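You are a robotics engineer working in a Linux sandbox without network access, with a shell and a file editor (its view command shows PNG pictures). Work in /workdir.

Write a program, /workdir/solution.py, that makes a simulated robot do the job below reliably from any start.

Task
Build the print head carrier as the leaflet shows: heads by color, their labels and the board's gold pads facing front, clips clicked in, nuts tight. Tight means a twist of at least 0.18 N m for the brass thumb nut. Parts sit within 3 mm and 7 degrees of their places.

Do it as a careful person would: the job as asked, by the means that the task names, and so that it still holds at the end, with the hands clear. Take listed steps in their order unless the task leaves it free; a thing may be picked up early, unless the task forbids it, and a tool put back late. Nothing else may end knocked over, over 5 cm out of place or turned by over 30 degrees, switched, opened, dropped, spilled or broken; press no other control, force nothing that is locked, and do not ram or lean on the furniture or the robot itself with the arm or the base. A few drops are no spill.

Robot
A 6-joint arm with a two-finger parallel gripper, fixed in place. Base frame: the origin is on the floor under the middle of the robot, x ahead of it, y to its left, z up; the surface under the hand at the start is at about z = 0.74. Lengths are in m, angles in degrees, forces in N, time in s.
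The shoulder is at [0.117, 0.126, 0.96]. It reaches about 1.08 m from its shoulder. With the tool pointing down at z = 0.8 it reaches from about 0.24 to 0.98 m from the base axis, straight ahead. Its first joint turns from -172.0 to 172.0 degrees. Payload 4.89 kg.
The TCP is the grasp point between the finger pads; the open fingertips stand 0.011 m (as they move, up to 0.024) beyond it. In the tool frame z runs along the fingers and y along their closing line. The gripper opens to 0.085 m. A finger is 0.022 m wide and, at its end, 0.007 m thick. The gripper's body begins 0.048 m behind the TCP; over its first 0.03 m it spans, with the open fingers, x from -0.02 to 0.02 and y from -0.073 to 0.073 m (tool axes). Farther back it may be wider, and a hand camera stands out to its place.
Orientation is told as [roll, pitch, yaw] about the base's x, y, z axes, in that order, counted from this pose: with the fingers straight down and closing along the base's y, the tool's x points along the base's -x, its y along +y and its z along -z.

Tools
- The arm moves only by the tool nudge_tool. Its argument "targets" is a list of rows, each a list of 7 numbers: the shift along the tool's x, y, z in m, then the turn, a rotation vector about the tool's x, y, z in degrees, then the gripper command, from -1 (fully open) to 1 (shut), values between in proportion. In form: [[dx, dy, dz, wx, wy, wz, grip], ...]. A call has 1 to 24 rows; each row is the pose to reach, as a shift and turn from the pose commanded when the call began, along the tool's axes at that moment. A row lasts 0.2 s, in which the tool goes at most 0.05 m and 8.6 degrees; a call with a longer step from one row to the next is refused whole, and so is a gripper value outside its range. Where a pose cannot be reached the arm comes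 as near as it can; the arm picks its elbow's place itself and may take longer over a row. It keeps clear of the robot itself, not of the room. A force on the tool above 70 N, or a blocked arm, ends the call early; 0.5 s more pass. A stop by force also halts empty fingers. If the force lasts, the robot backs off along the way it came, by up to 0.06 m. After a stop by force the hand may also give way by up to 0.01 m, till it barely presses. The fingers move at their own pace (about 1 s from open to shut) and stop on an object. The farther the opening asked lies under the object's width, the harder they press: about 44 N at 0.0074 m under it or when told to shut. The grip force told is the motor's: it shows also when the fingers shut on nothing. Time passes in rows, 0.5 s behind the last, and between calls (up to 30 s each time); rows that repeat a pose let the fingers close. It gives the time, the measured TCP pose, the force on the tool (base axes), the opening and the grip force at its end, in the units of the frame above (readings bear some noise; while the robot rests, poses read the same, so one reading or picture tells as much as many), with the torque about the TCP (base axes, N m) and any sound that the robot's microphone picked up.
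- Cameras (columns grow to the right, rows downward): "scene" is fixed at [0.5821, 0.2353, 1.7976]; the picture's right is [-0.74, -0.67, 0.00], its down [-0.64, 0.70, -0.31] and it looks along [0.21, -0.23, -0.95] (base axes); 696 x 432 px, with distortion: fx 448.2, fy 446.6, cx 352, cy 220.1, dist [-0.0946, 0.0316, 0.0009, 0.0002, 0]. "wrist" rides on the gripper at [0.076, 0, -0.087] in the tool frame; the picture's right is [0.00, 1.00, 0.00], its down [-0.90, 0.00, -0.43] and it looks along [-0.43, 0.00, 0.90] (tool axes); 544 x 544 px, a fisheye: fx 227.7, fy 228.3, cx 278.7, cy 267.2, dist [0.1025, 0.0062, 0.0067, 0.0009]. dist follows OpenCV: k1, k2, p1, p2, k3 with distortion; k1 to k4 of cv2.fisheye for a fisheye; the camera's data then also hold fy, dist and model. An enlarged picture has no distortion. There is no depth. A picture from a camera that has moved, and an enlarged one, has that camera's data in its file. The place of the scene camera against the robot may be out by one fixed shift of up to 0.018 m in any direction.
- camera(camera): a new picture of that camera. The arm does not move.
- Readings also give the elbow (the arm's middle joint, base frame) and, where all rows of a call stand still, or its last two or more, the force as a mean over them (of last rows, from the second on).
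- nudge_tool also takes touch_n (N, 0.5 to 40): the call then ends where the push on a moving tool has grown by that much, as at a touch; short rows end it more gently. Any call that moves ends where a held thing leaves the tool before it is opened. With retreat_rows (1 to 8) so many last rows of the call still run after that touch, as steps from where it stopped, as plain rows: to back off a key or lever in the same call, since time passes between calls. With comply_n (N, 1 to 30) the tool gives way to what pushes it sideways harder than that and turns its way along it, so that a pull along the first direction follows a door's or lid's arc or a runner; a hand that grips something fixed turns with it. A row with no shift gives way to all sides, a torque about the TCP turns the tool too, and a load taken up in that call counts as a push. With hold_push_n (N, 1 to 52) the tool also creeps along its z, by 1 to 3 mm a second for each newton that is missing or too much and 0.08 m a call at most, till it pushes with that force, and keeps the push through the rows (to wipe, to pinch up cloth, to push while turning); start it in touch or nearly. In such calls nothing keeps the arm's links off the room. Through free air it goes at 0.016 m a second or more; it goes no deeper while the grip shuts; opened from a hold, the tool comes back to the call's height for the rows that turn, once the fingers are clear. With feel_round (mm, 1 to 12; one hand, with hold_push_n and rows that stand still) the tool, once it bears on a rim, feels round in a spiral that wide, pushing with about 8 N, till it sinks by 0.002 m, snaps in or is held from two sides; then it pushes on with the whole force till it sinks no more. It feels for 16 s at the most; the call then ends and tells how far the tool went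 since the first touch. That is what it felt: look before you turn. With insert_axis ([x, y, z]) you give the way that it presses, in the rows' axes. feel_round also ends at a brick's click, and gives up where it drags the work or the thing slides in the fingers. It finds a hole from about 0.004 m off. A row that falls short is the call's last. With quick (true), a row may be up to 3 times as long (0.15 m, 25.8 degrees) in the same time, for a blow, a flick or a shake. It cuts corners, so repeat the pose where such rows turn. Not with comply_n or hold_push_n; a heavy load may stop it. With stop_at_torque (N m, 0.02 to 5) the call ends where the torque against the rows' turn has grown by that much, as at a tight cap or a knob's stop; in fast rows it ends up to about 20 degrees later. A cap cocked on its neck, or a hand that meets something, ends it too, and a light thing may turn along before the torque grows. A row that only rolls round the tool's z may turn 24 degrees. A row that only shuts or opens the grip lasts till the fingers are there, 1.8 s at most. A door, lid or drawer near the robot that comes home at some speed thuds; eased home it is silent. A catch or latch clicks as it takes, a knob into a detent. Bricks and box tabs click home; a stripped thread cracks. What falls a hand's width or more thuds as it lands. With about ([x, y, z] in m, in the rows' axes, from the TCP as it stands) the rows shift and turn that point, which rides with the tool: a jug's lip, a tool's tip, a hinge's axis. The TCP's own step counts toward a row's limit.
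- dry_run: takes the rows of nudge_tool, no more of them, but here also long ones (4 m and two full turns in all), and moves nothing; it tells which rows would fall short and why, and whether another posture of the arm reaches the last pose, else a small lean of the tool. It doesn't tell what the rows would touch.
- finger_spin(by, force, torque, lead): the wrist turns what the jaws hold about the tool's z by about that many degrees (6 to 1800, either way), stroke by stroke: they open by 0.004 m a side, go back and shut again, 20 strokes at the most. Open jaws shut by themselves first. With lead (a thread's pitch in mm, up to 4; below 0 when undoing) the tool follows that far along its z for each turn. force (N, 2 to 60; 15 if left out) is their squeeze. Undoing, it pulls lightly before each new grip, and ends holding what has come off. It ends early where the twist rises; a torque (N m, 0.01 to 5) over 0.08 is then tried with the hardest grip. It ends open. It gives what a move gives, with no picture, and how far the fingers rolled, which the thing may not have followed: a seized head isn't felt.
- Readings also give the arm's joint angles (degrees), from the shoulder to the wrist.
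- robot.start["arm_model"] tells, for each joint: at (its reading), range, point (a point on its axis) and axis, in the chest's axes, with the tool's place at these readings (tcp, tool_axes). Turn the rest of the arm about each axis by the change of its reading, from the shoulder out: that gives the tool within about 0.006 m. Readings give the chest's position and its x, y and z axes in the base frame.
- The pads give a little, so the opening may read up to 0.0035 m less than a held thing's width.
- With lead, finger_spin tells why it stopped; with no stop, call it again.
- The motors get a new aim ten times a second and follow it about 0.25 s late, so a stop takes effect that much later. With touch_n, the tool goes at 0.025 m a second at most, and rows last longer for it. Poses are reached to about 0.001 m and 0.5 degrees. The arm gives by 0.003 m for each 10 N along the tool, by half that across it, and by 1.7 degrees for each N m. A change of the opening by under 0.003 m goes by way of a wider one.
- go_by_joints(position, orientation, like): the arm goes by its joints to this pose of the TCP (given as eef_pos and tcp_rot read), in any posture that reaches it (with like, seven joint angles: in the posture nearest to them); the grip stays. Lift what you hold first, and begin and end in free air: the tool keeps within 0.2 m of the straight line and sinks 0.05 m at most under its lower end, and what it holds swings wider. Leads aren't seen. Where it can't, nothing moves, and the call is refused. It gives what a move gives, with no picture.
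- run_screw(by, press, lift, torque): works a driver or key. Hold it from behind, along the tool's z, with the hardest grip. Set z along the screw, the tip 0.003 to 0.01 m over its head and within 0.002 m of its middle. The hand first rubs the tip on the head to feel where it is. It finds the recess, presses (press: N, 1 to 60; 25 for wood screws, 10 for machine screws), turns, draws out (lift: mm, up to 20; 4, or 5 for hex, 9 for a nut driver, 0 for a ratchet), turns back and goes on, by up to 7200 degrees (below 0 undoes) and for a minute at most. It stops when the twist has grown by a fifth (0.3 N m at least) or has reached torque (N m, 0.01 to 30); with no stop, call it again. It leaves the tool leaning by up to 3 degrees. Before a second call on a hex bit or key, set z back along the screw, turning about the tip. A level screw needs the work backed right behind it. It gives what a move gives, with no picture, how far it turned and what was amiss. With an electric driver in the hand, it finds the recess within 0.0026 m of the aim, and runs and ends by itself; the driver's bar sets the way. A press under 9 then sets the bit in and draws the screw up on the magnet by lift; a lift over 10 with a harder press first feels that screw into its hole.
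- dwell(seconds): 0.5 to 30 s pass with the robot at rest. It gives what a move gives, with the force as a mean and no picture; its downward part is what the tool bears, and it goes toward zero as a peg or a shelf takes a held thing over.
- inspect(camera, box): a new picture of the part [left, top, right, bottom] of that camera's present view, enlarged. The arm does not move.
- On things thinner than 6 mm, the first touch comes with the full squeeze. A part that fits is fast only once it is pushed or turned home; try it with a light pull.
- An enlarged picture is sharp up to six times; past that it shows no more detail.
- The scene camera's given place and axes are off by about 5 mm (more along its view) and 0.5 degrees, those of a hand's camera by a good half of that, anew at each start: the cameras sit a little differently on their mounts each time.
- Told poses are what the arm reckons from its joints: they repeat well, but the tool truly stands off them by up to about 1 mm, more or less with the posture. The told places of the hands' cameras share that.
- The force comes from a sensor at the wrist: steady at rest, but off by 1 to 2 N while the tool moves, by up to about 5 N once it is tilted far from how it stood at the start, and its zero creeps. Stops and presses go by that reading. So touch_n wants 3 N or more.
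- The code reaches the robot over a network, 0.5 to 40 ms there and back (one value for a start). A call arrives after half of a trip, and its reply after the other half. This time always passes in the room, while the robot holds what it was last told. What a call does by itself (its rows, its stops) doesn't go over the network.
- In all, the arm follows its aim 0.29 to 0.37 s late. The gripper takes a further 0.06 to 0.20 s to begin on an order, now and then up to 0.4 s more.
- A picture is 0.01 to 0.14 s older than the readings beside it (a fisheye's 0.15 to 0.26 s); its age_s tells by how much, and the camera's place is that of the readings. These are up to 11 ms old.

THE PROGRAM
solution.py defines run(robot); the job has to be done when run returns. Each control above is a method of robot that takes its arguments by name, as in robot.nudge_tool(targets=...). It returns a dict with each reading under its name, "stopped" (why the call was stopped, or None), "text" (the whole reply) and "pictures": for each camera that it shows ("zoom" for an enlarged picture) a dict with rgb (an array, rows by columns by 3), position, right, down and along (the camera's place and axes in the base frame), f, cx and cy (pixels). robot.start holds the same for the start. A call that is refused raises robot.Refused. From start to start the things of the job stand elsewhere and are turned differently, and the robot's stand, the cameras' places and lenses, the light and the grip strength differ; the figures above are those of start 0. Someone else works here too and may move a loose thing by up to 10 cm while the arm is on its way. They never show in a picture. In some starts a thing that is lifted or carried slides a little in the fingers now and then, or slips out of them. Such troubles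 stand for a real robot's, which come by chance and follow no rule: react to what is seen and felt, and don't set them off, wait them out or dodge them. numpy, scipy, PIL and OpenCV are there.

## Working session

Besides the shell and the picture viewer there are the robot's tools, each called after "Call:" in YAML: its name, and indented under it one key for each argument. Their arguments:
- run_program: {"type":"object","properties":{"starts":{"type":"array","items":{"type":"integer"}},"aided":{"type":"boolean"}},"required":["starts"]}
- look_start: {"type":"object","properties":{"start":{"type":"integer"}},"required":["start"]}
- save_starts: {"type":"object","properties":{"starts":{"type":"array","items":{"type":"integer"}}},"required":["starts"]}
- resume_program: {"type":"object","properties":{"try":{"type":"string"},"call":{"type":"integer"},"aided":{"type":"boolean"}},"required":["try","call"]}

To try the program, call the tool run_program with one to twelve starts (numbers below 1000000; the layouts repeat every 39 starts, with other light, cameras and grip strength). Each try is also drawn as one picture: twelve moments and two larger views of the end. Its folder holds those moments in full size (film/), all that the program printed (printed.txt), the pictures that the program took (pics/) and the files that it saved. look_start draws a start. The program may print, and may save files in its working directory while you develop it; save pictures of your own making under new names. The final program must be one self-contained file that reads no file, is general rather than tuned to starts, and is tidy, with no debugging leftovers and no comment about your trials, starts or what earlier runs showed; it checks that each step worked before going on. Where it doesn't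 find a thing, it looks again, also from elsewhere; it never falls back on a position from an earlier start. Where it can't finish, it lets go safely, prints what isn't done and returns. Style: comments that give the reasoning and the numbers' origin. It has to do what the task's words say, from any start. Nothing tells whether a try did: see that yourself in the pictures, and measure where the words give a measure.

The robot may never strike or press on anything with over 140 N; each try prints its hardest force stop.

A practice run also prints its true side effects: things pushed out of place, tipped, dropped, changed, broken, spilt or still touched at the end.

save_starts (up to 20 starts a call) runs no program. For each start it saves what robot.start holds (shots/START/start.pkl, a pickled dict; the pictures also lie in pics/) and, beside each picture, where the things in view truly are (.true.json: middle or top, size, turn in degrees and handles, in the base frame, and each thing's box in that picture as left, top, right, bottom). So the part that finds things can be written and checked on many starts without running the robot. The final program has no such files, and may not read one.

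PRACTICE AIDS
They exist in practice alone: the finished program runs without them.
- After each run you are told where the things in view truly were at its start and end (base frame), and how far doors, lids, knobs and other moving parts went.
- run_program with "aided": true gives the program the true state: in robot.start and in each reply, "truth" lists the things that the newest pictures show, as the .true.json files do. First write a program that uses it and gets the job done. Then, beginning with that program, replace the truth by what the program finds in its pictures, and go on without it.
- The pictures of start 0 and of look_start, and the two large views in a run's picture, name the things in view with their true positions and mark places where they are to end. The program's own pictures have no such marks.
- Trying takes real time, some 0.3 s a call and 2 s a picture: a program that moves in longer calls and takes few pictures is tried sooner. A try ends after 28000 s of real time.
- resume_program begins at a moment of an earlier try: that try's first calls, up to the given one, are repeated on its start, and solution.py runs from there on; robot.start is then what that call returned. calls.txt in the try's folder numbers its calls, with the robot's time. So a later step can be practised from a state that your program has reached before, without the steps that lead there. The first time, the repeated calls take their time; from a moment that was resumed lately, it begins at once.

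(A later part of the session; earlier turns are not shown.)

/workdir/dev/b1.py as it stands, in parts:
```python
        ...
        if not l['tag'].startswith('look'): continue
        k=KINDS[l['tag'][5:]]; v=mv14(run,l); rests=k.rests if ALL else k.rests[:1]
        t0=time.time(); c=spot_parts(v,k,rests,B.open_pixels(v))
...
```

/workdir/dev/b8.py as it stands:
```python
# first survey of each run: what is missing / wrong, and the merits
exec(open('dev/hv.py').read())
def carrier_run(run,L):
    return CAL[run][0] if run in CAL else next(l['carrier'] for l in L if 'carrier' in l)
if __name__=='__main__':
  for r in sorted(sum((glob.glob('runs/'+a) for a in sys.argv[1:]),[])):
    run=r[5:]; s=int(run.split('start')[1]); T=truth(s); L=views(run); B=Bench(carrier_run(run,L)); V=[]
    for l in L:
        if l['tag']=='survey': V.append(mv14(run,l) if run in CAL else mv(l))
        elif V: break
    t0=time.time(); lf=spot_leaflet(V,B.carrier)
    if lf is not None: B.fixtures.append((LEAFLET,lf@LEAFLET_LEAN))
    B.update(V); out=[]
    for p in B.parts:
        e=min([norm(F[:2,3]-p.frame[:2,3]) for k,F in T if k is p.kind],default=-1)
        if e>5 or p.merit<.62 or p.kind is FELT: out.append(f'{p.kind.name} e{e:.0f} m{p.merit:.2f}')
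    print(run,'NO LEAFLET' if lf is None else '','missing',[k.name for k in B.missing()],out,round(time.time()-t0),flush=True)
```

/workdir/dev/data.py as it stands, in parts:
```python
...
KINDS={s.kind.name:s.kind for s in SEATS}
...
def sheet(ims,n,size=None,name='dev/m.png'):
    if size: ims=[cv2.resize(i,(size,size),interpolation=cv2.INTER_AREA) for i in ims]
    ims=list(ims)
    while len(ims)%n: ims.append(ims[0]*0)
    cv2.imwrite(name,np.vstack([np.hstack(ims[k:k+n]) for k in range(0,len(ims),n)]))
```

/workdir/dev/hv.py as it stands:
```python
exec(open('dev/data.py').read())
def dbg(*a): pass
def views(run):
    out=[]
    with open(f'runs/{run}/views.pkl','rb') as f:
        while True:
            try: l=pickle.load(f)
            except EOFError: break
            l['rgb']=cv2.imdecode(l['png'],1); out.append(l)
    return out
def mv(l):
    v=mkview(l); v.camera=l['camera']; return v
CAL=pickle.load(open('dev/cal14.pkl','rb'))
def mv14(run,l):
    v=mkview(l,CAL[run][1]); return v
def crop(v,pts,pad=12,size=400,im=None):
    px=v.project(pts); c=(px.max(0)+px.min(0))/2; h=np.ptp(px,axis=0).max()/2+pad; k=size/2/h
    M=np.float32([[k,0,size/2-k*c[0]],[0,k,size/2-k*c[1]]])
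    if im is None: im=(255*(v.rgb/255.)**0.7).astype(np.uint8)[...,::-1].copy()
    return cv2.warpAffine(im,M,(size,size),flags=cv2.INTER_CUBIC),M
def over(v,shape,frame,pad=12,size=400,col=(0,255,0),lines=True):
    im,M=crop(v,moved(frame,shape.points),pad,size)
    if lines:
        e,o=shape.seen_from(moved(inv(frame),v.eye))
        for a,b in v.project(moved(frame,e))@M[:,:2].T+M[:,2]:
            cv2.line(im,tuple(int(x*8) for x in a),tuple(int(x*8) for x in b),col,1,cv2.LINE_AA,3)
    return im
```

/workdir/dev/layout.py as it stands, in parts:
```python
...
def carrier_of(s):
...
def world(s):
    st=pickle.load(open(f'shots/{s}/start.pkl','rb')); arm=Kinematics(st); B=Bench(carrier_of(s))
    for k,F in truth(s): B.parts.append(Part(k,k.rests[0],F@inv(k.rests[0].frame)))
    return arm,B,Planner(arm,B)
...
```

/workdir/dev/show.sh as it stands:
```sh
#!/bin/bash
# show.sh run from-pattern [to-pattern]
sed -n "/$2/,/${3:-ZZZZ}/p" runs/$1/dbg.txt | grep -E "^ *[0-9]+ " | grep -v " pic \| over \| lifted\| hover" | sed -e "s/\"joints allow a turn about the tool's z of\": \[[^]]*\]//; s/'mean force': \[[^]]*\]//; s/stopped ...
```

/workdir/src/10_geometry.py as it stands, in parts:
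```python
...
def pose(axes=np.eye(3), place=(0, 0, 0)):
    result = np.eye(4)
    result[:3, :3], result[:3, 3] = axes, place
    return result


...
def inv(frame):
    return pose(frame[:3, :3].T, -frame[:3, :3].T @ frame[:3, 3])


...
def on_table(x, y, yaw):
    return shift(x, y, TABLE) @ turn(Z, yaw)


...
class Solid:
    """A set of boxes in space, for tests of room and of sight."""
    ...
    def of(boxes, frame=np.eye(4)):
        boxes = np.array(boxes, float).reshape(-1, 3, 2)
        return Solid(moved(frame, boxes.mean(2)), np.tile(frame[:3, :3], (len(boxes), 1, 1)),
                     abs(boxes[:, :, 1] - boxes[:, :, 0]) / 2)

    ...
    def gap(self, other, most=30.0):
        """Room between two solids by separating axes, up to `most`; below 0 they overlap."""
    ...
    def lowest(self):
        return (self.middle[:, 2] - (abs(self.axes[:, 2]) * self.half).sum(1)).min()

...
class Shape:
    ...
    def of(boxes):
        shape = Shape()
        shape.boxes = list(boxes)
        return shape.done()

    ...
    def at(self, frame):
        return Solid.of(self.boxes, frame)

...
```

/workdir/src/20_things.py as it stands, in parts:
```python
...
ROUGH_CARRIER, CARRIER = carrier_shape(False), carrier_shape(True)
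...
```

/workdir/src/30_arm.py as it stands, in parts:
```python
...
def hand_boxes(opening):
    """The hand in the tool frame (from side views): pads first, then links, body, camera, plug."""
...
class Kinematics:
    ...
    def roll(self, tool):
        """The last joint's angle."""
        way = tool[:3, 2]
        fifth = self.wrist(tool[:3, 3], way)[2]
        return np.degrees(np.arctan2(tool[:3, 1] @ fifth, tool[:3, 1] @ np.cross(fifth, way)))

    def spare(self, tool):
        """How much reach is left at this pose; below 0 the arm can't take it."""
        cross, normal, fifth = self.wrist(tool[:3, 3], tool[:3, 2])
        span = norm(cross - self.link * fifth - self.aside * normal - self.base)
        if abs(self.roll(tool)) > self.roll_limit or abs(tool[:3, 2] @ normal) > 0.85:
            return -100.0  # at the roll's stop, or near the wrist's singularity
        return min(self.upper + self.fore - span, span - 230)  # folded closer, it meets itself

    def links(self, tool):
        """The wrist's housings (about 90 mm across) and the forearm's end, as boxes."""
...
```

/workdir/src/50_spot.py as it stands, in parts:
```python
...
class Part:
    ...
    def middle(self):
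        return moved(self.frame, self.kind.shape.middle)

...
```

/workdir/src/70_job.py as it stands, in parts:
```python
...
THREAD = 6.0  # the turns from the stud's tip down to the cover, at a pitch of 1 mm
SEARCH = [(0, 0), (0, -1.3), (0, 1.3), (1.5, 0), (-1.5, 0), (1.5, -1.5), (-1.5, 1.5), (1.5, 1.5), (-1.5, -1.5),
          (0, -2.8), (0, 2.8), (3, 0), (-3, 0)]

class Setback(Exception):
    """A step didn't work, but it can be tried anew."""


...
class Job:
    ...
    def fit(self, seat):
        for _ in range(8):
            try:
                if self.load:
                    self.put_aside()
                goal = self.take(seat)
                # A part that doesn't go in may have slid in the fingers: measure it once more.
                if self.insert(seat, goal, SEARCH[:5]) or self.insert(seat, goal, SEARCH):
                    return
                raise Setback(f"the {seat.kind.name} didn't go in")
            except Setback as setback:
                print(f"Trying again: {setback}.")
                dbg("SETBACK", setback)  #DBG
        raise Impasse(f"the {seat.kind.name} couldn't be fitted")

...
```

```bash
cd /workdir && sed -i 's/run=r\[5:\]; s=int(run.split(.start.)\[1\]); T=truth(s); L=views(run); B=Bench(CAL\[run\]\[0\])/run=r[5:]; s=int(run.split("start")[1]); T=truth(s); L=views(run); B=Bench(CAL[run][0] if run in CAL else next(l["carrier"] for l in L if "carrier" in l))/; s/v=mv14(run,l); rests/v=mv14(run,l) if run in CAL else mv(l); rests/; s/^ALL=.*/ALL=len(sys.argv)>2/; s/glob.glob(.runs\/014_\*.)/glob.glob("runs\/"+sys.argv[1])/' dev/b1.py && (python3 dev/b1.py '014_*' > /tmp/a.txt &  python3 dev/b1.py '021_*' > /tmp/b.txt; wait); cat /tmp/a.txt /tmp/b.txt | cut -c1-150;  dev/show.sh 021_start18 "===== oil" | head -11; grep -c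 "down [0-9-]" runs/021_*/dbg.txt; grep -h "in hand B" runs/021_*/dbg.txt | awk '{gsub(/[\[\]]/," "); if (($5>0.6||$5<-0.6||$7>0.9||$7<-0.9||$NF<0.75)) print}'
```

```text
014_start0 99 yellow print head err [ 2.05 -1.24] 0.7 merit 0.94 lead 0.28 0
014_start1 48 brass thumb nut moved 0 0.72 1.72
014_start1 75 encoder fork moved 0 0.97 1.97
014_start10 48 brass thumb nut moved 0 0.8 1.8
014_start12 40 rod bearing moved 0 0.85 0.92
014_start12 106 magenta print head err [ 0.46 -0.5 ] 0.1 merit 0.97 lead 0.11 0
014_start3 24 oil felt none
014_start3 33 rod bearing moved 0 0.74 0.68
014_start3 72 line sensor moved 0 0.82 2.14
014_start4 17 rod bearing none
014_start4 18 rod bearing none
014_start4 40 rod bearing moved 0 0.94 1.05
014_start6 40 rod bearing err [-12.81  -1.11] 7.5 merit 0.92 lead 1.18 0
014_start6 71 brass thumb nut moved 0 0.93 1.93
014_start6 98 encoder fork moved 0 0.93 1.93
014_start6 143 cyan print head moved 0 0.84 0.36
014_start9 24 oil felt moved 0 0.89 2.49
014_start9 115 yellow print head moved 0 0.8 0.35
rod bearing          22 min [0.79 0.76] med [0.92 1.07 0.76 0.43 0.47] max [12.86  7.5 ]
oil felt             10 min [0.69 1.97] med [0.84 2.35 0.95 0.74 0.36] max [1.9  2.93]
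bearing cover        10 min [0.73 1.73] med [0.84 1.84 0.88 0.29 0.83] max [1.38 0.63]
brass thumb nut      20 min [0.82 1.82] med [0.93 1.93 0.71 3.06 0.41] max [ 1.72 14.95]
belt anchor          10 min [0.93 1.93] med [0.95 2.25 0.78 0.36 0.38] max [1.56 0.76]
cable clamp          10 min [0.83 1.83] med [0.94 1.94 0.94 0.33 0.39] max [1.63 1.05]
line sensor          10 min [0.81 1.9 ] med [0.86 2.   0.8  0.81 0.25] max [2.16 1.81]
encoder fork         10 min [0.91 1.91] med [0.96 1.96 0.85 0.42 0.39] max [1.57 0.86]
contact board        10 min [0.65 0.58] med [0.77 0.67 0.67 0.23 0.77] max [1.66 0.49]
black print head     11 min [0.78 0.4 ] med [0.88 0.62 0.7  0.58 0.58] max [1.49 1.38]
cyan print head      11 min [0.85 0.43] med [0.92 0.56 0.91 0.22 0.5 ] max [1.7  1.45]
magenta print head   10 min [0.9  0.11] med [0.96 0.53 0.75 0.56 0.5 ] max [1.64 1.03]
yellow print head    10 min [0.89 0.28] med [0.96 0.57 0.96 0.35 0.52] max [2.4  1.13]
latch bar            11 min [0.8 1.8] med [0.97 1.97 1.11 0.25 0.91] max [2.51 0.51]
021_start10 15 rod bearing err [-1.03  2.42] 0.1 merit 0.9 lead 1.4 0
021_start10 42 brass thumb nut none
021_start10 43 brass thumb nut moved 0 0.8 1.8
021_start13 40 brass thumb nut none
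021_start13 45 brass thumb nut none
021_start13 62 belt anchor none
021_start13 63 belt anchor moved 0 0.94 2.25
021_start14 30 bearing cover none
021_start14 42 brass thumb nut moved 0 0.81 1.81
021_start14 43 brass thumb nut moved 0 0.73 1.73
021_start14 75 black print head none
021_start14 76 black print head moved 0 0.33 0.27
021_start14 78 black print head moved 0 0.31 0.41
021_start14 80 black print head moved 0 0.9 0.61
021_start15 47 belt anchor moved 0 0.9 2.2
021_start16 43 brass thumb nut moved 0 0.79 1.79
021_start16 44 brass thumb nut moved 0 0.81 1.81
021_start16 114 latch bar moved 0 0.95 1.95
021_start17 32 bearing cover none
021_start17 33 bearing cover moved 0 0.9 1.9
021_start17 72 contact board none
021_start17 73 contact board none
021_start17 74 contact board none
021_start17 75 contact board none
021_start17 76 contact board none
021_start17 77 contact board none
021_start17 78 contact board none
021_start17 79 contact board none
021_start17 80 contact board none
021_start18 30 rod bearing none
021_start19 47 oil felt err [-0.49  0.59] 3.5 merit 0.43 lead 1.93 0
021_start4 27 rod bearing none
021_start4 38 brass thumb nut none
021_start8 39 brass thumb nut moved 0 0.78 1.78
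rod bearing          19 min [0.75 0.55] med [0.9  1.06 0.96 0.38 0.47] max [2.63 0.96]
oil felt             11 min [0.43 1.93] med [0.84 2.23 0.76 1.   0.52] max [1.36 3.54]
bearing cover        8 min [0.56 1.56] med [0.8  1.8  0.76 0.43 0.84] max [1.49 0.57]
brass thumb nut      20 min [0.77 1.77] med [0.92 1.92 0.98 5.03 0.41] max [ 2.25 14.97]
belt anchor          8 min [0.88 2.14] med [0.95 2.24 0.83 0.23 0.38] max [1.57 0.94]
cable clamp          8 min [0.91 1.91] med [0.94 1.94 0.66 0.13 0.39] max [1.87 0.91]
line sensor          9 min [0.81 1.84] med [0.86 1.98 0.69 0.75 0.26] max [1.43 2.19]
encoder fork         8 min [0.92 1.92] med [0.94 1.94 1.04 0.58 0.4 ] max [1.26 0.99]
contact board        9 min [0.58 0.67] med [0.82 0.77 0.84 0.24 0.86] max [2.3  0.41]
black print head     9 min [0.79 0.4 ] med [0.87 0.58 0.8  0.49 0.58] max [1.61 1.31]
cyan print head      7 min [0.86 0.45] med [0.94 0.63 0.96 0.25 0.46] max [1.6 0.6]
magenta print head   8 min [0.8  0.43] med [0.93 0.64 0.95 0.36 0.49] max [1.41 0.49]
yellow print head    7 min [0.95 0.35] med [0.96 0.55 0.96 0.27 0.48] max [2.21 0.56]
latch bar            7 min [0.96 1.96] med [0.97 1.97 1.04 0.16 0.85] max [2.3  0.38]
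 194 ===== oil felt 107.00
 199 examine oil felt [[0.91 0 [ -0.04 0.02 0. -179.86 0. ]]]
 199 oriented [[0 0.91 0.56]]
 199 direct 2.86 34.00
 206 gripped 20.00 19.80 26.20 [ 0.41 -0.41 0.34 -0.1 0.1 0.34]
 208 in hand A [ 0.32 0.1 0.04 -0.03 0.03 0.02] 0.98
 222 in hand B [-0.17 -0.06 -0.02 0.02 -0.02 -0.02] 0.98
 231 seat [ 0.12 -0.22 -0.08] 0.13 
 234 down 0 0 off [0.04 0.37 7.95] F [-0.1 -0.8 0.2] [0.14 0.00 -0.01] 19.80 TOUCH9 
 238 down 0 -1.3 off [ 0.39 -0.75 7.95] F [ 0.9 -0.1 0.4] [0.10 -0.01 -0.02] 19.80 TOUCH7 
 241 down 0 1.3 off [0.28 1.15 8.55] F [-0.4 -0.5 -0.1] [0.06 0.01 -0.01] 19.80 TOUCH7 
runs/021_start10/dbg.txt:16
runs/021_start13/dbg.txt:16
runs/021_start14/dbg.txt:16
runs/021_start15/dbg.txt:16
runs/021_start16/dbg.txt:16
runs/021_start17/dbg.txt:11
runs/021_start18/dbg.txt:7
runs/021_start19/dbg.txt:1
runs/021_start4/dbg.txt:16
runs/021_start8/dbg.txt:16
1071 in hand B   0.14 -0.22 5.23 0.19 1.3 0.21  0.94
 666 in hand B  -0. 0.01 3.57 -0.01 0.35 -0.   1.00
 234 in hand B  -0. 0.03 0.04 0.02 0.01 -0.03  0.73
 425 in hand B  -0.03 0.21 0.38 -0.03 0.63 -0.   0.56
1027 in hand B   0.05 0.01 -1.21 0.12 0.21 -0.69  1.00
```

```bash
cd /workdir && sed -n '/===== oil/,/===== rod/p' runs/021_start18/dbg.txt | cut -c1-130 | tail -22; cat > dev/t4.py <<'EOF'
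exec(open('dev/hv.py').read())
L=views(sys.argv[1]); ims=[]
for i in map(int,sys.argv[2:]):
    l=L[i]; v=mv(l); k=KINDS[l['kind']]
    fr=v.camera@inv(l['mount'])@l['held'] if 'held' in l else l['goal']
    ims.append(over(v,k.shape,fr,90,520,lines=False)); im=over(v,k.shape,fr,90,520); ims.append(im)
sheet(ims,4 if len(ims)>4 else 2)
EOF
python3 dev/t4.py 021_start18 22 23 24 25
```

```text
 199 examine oil felt [[0.91 0 [ -0.04 0.02 0. -179.86 0. ]]]
 199 oriented [[0 0.91 0.56]]
 199 direct 2.86 34.00
 206 gripped 20.00 19.80 26.20 [ 0.41 -0.41 0.34 -0.1 0.1 0.34]
 208  pic 21 A
 208 in hand A [ 0.32 0.1 0.04 -0.03 0.03 0.02] 0.98
 222  pic 22 B
 222 in hand B [-0.17 -0.06 -0.02 0.02 -0.02 -0.02] 0.98
 231  pic 23 seat
 231 seat [ 0.12 -0.22 -0.08] 0.13 told-aim [ 0.02 0.38 0.27 0.03 0.13 -0.19]
 234 down 0 0 off [0.04 0.37 7.95] F [-0.1 -0.8 0.2] [0.14 0.00 -0.01] 19.80 stopped in row 9: the force on the tool changed by as
 238 down 0 -1.3 off [ 0.39 -0.75 7.95] F [ 0.9 -0.1 0.4] [0.10 -0.01 -0.02] 19.80 stopped in row 7: the force on the tool changed
 241 down 0 1.3 off [0.28 1.15 8.55] F [-0.4 -0.5 -0.1] [0.06 0.01 -0.01] 19.80 stopped in row 7: the force on the tool changed by
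 245 down 1.5 0 off [1.74 0.25 9.15] F [ 0.4 -0.6 0.1] [0.08 0.02 -0.02] 19.80 stopped in row 7: the force on the tool changed by 
 248 down -1.5 0 off [-1.1 0.52 8.05] F [ 0.2 -1.3 0.1] [0.04 -0.07 -0.02] 19.80 stopped in row 8: the force on the tool changed b
 256  pic 24 B
 256 in hand B [-0.04 -0.03 0.07 0.01 -0.02 -0.02] 0.99
 265  pic 25 seat
 265 seat [ 0.14 -0.09 -0.07] 0.13 told-aim [-0.25 0.28 -0.06 -0.01 -0.02 0.02]
 270 down 0 0 off [0.22 0.37 0.08] F [ 0.1 -0.4 0.6] [0.05 -0.04 -0.02] 19.80 stopped in row 16: the force on the tool changed by 
 275  pic 26 done
 275 ===== rod bearing 179.80
```

View /workdir/dev/m.png

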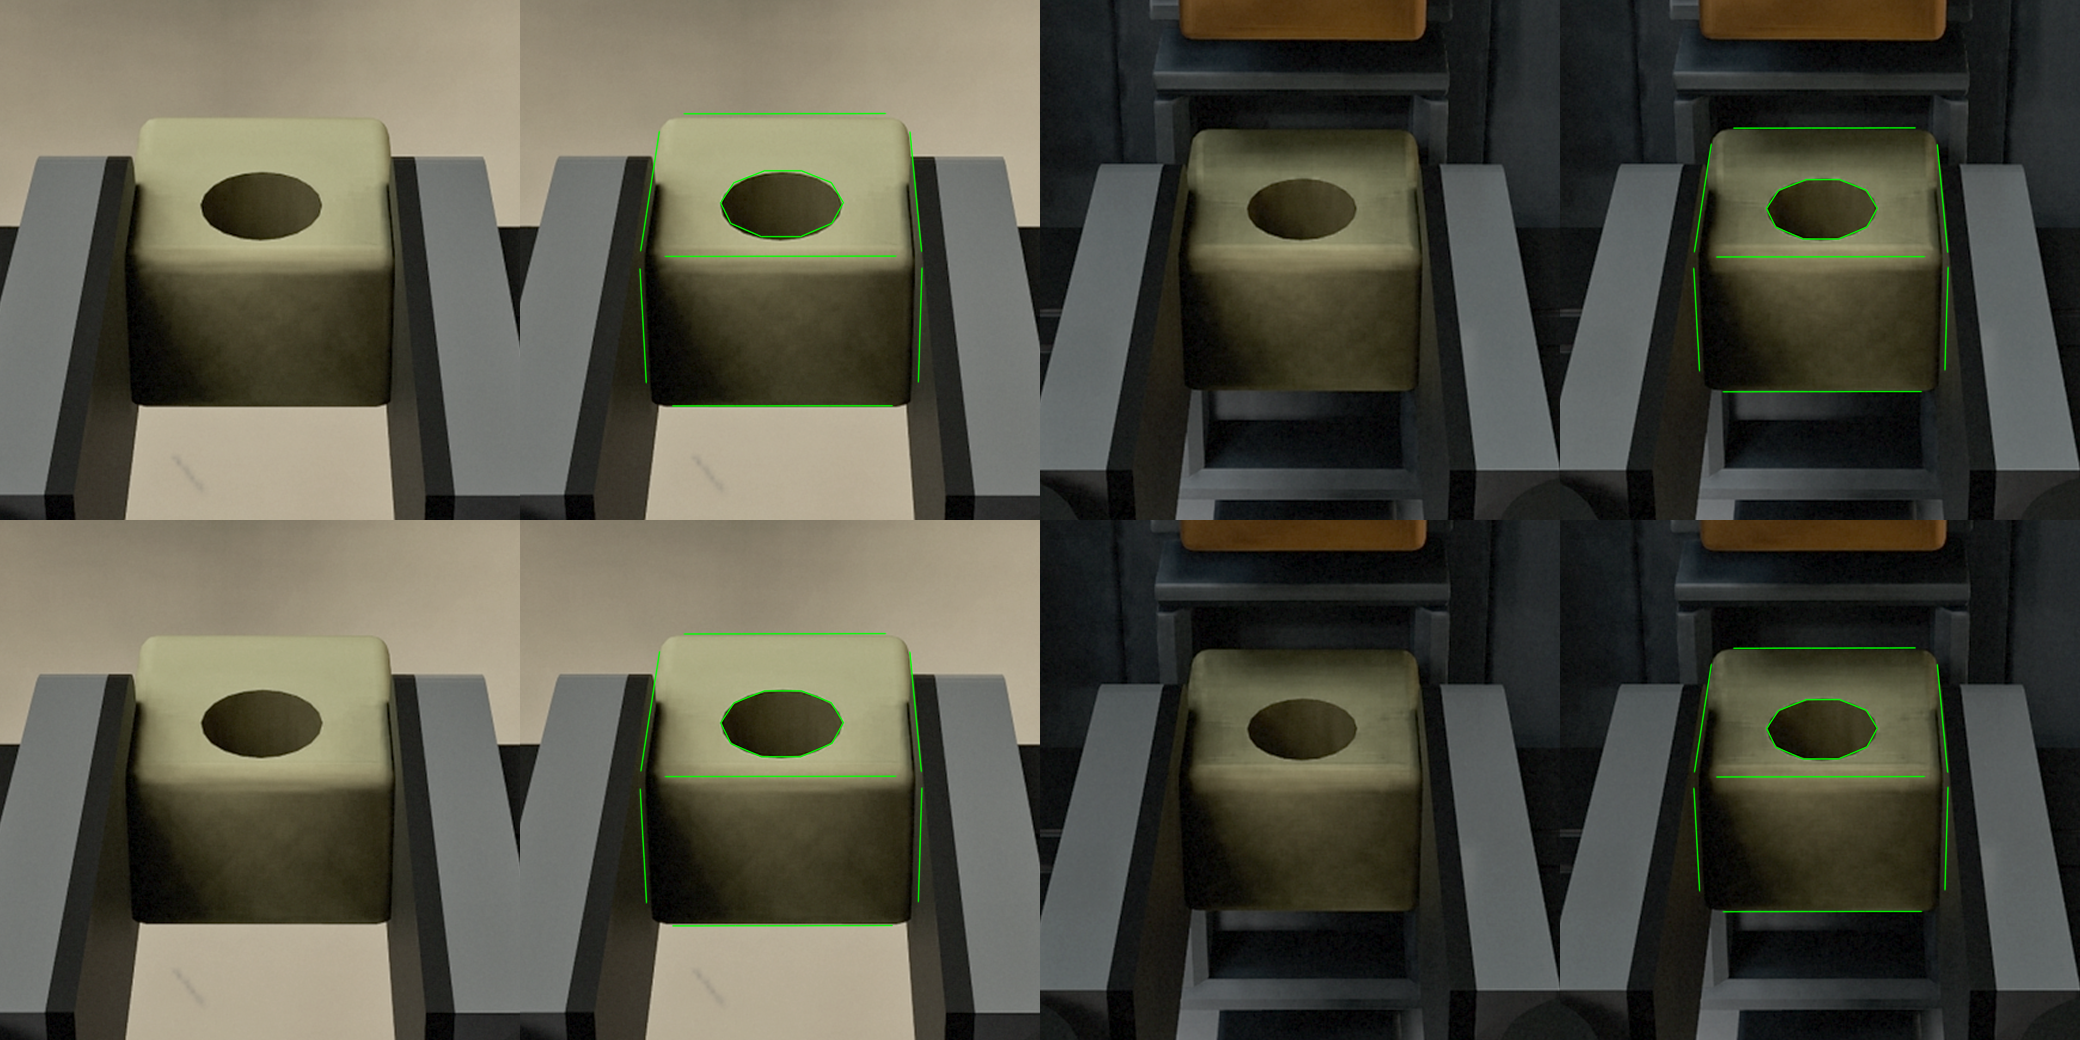

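```bash
cd /workdir && python3 - <<'EOF'
p='src/70_job.py'; s=open(p).read()
a=s.index('SEARCH = '); b=s.index('class Setback')
s=s[:a]+'''# Where to try when a part meets its pocket's rim; a chamfer takes in about 0.7 mm.
SEARCH = [(0, 0)] + [(size * x, size * y) for size, ways in (
    (0.7, 4), (1.5, 8), (2.8, 4)) for x, y in (
    (0, -1), (0, 1), (1, 0), (-1, 0), (0.8, -0.8), (-0.8, 0.8), (0.8, 0.8), (-0.8, -0.8))[:ways]]


'''+s[b:]
s=s.replace("SEARCH[:5]","SEARCH[:9]")
open(p,'w').write(s)
EOF
cat > dev/t5.py <<'EOF'
exec(open('dev/layout.py').read())
arm,B,P=world(17); print(arm.tool,arm.link,arm.upper,arm.fore,arm.aside,arm.base)
print(sorted({tuple(carrier_of(s)[:2,3]) for s in range(20)}))
for cx,cy in ((709,65),(759,165),(809,115),(859,65),(859,165)):
  C=on_table(cx,cy,-90)
  for p in (15,20,25,30,35):
    out=[]
    for side in (1,-1):
        d=np.array([0,np.cos(np.radians(p)),-np.sin(np.radians(p))]); n=np.cross(X,d); F=np.array([0,-59.3-18+46,58.8])
        tool=C@pose(np.c_[np.cross(side*n,d),side*n,d],F-(33.5+24.5)*d)
        w=2*46*np.sin(np.radians(p))+9; L=arm.links(tool)
        out.append(f'spare {arm.spare(tool):4.0f} roll {arm.roll(tool):4.0f} hand low {Solid.of(hand_boxes(w),tool).lowest()-740:3.0f} gap {Solid.of(hand_boxes(w),tool).gap(CARRIER.at(C)):.1f} links low {L.lowest()-740:3.0f} at x {L.middle[1][0]-cx:.0f}')
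    print(cx,cy,p,out)
EOF
python3 dev/t5.py
```

```text
242.07279 100.05089000000001 424.99665895745335 392.0196899500546 134.05627999999996 [ 60.1  -0.1 959.9]
[(np.float64(709.0), np.float64(15.0)), (np.float64(709.0), np.float64(65.0)), (np.float64(709.0), np.float64(165.0)), (np.float64(759.0), np.float64(115.0)), (np.float64(759.0), np.float64(165.0)), (np.float64(809.0), np.float64(15.0)), (np.float64(809.0), np.float64(65.0)), (np.float64(809.0), np.float64(115.0)), (np.float64(809.0), np.float64(165.0)), (np.float64(859.0), np.float64(-35.0)), (np.float64(859.0), np.float64(65.0)), (np.float64(859.0), np.float64(115.0))]
709 65 15 ['spare  102 roll   87 hand low  13 gap 9.7 links low -15 at x -361', 'spare  102 roll  -93 hand low  13 gap 9.7 links low -15 at x -361']
709 65 20 ['spare   88 roll   86 hand low  24 gap 12.3 links low  10 at x -361', 'spare   88 roll  -94 hand low  24 gap 12.3 links low  10 at x -361']
709 65 25 ['spare   78 roll   85 hand low  31 gap 15.2 links low  35 at x -359', 'spare   78 roll  -95 hand low  31 gap 15.2 links low  35 at x -359']
709 65 30 ['spare   73 roll   84 hand low  39 gap 18.2 links low  61 at x -354', 'spare   73 roll  -96 hand low  39 gap 18.2 links low  61 at x -354']
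709 65 35 ['spare   73 roll   84 hand low  49 gap 21.8 links low  87 at x -346', 'spare   73 roll  -96 hand low  49 gap 21.8 links low  87 at x -346']
759 165 15 ['spare  176 roll   91 hand low  13 gap 9.7 links low -15 at x -342', 'spare  176 roll  -89 hand low  13 gap 9.7 links low -15 at x -342']
759 165 20 ['spare  164 roll   92 hand low  24 gap 12.3 links low  10 at x -342', 'spare  164 roll  -88 hand low  24 gap 12.3 links low  10 at x -342']
759 165 25 ['spare  156 roll   92 hand low  31 gap 15.2 links low  35 at x -340', 'spare  156 roll  -88 hand low  31 gap 15.2 links low  35 at x -340']
759 165 30 ['spare  152 roll   92 hand low  39 gap 18.2 links low  61 at x -336', 'spare  152 roll  -88 hand low  39 gap 18.2 links low  61 at x -336']
759 165 35 ['spare  152 roll   92 hand low  49 gap 21.8 links low  86 at x -330', 'spare  152 roll  -88 hand low  49 gap 21.8 links low  86 at x -330']
809 115 15 ['spare  205 roll   89 hand low  13 gap 9.7 links low -15 at x -350', 'spare  205 roll  -91 hand low  13 gap 9.7 links low -15 at x -350']
809 115 20 ['spare  194 roll   89 hand low  24 gap 12.3 links low  10 at x -350', 'spare  194 roll  -91 hand low  24 gap 12.3 links low  10 at x -350']
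809 115 25 ['spare  187 roll   89 hand low  31 gap 15.2 links low  35 at x -348', 'spare  187 roll  -91 hand low  31 gap 15.2 links low  35 at x -348']
809 115 30 ['spare  184 roll   89 hand low  39 gap 18.2 links low  61 at x -344', 'spare  184 roll  -91 hand low  39 gap 18.2 links low  61 at x -344']
809 115 35 ['spare  185 roll   89 hand low  49 gap 21.8 links low  86 at x -337', 'spare  185 roll  -91 hand low  49 gap 21.8 links low  86 at x -337']
859 65 15 ['spare  243 roll   88 hand low  13 gap 9.7 links low -15 at x -357', 'spare  243 roll  -92 hand low  13 gap 9.7 links low -15 at x -357']
859 65 20 ['spare  233 roll   87 hand low  24 gap 12.3 links low  10 at x -357', 'spare  233 roll  -93 hand low  24 gap 12.3 links low  10 at x -357']
859 65 25 ['spare  226 roll   87 hand low  31 gap 15.2 links low  35 at x -355', 'spare  226 roll  -93 hand low  31 gap 15.2 links low  35 at x -355']
859 65 30 ['spare  224 roll   86 hand low  39 gap 18.2 links low  61 at x -350', 'spare  224 roll  -94 hand low  39 gap 18.2 links low  61 at x -350']
859 65 35 ['spare  226 roll   86 hand low  49 gap 21.8 links low  86 at x -343', 'spare  226 roll  -94 hand low  49 gap 21.8 links low  86 at x -343']
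859 165 15 ['spare  265 roll   91 hand low  13 gap 9.7 links low -15 at x -343', 'spare  265 roll  -89 hand low  13 gap 9.7 links low -15 at x -343']
859 165 20 ['spare  255 roll   91 hand low  24 gap 12.3 links low  10 at x -343', 'spare  255 roll  -89 hand low  24 gap 12.3 links low  10 at x -343']
859 165 25 ['spare  249 roll   92 hand low  31 gap 15.2 links low  35 at x -341', 'spare  249 roll  -88 hand low  31 gap 15.2 links low  35 at x -341']
859 165 30 ['spare  247 roll   92 hand low  39 gap 18.2 links low  61 at x -337', 'spare  247 roll  -88 hand low  39 gap 18.2 links low  61 at x -337']
859 165 35 ['spare  248 roll   92 hand low  49 gap 21.8 links low  86 at x -331', 'spare  248 roll  -88 hand low  49 gap 21.8 links low  86 at x -331']
```

View /workdir/runs/021_start17/film.png

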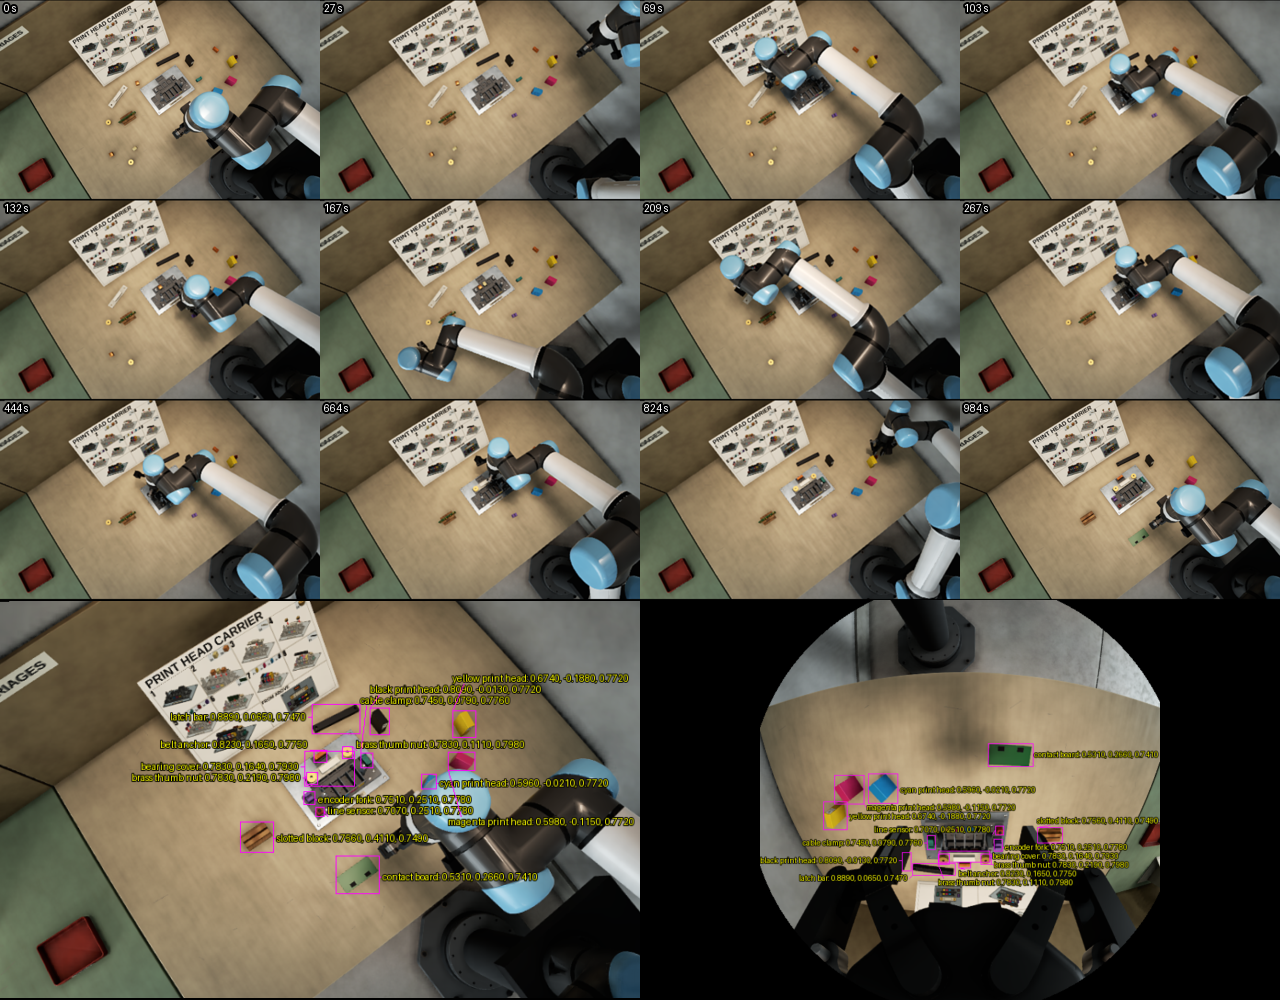

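```bash
cd /workdir; ls; wc -l src/*.py; cat dev/build.sh
```

```text
__pycache__
dev
pics
runs
shots
solution.py
src
start0
  208 src/10_geometry.py
  188 src/20_things.py
  160 src/30_arm.py
  168 src/40_sight.py
   37 src/45_eye.py
  244 src/50_spot.py
  326 src/60_bench.py
  367 src/70_job.py
 1698 total
#!/bin/bash
# build.sh dev | final
cd /workdir
if [ "$1" = final ]; then cat src/*.py | grep -v '#DBG' > solution.py; else cat src/*.py dev/hooks.py $2 > solution.py; fi
python3 -m py_compile solution.py && wc -l solution.py
```

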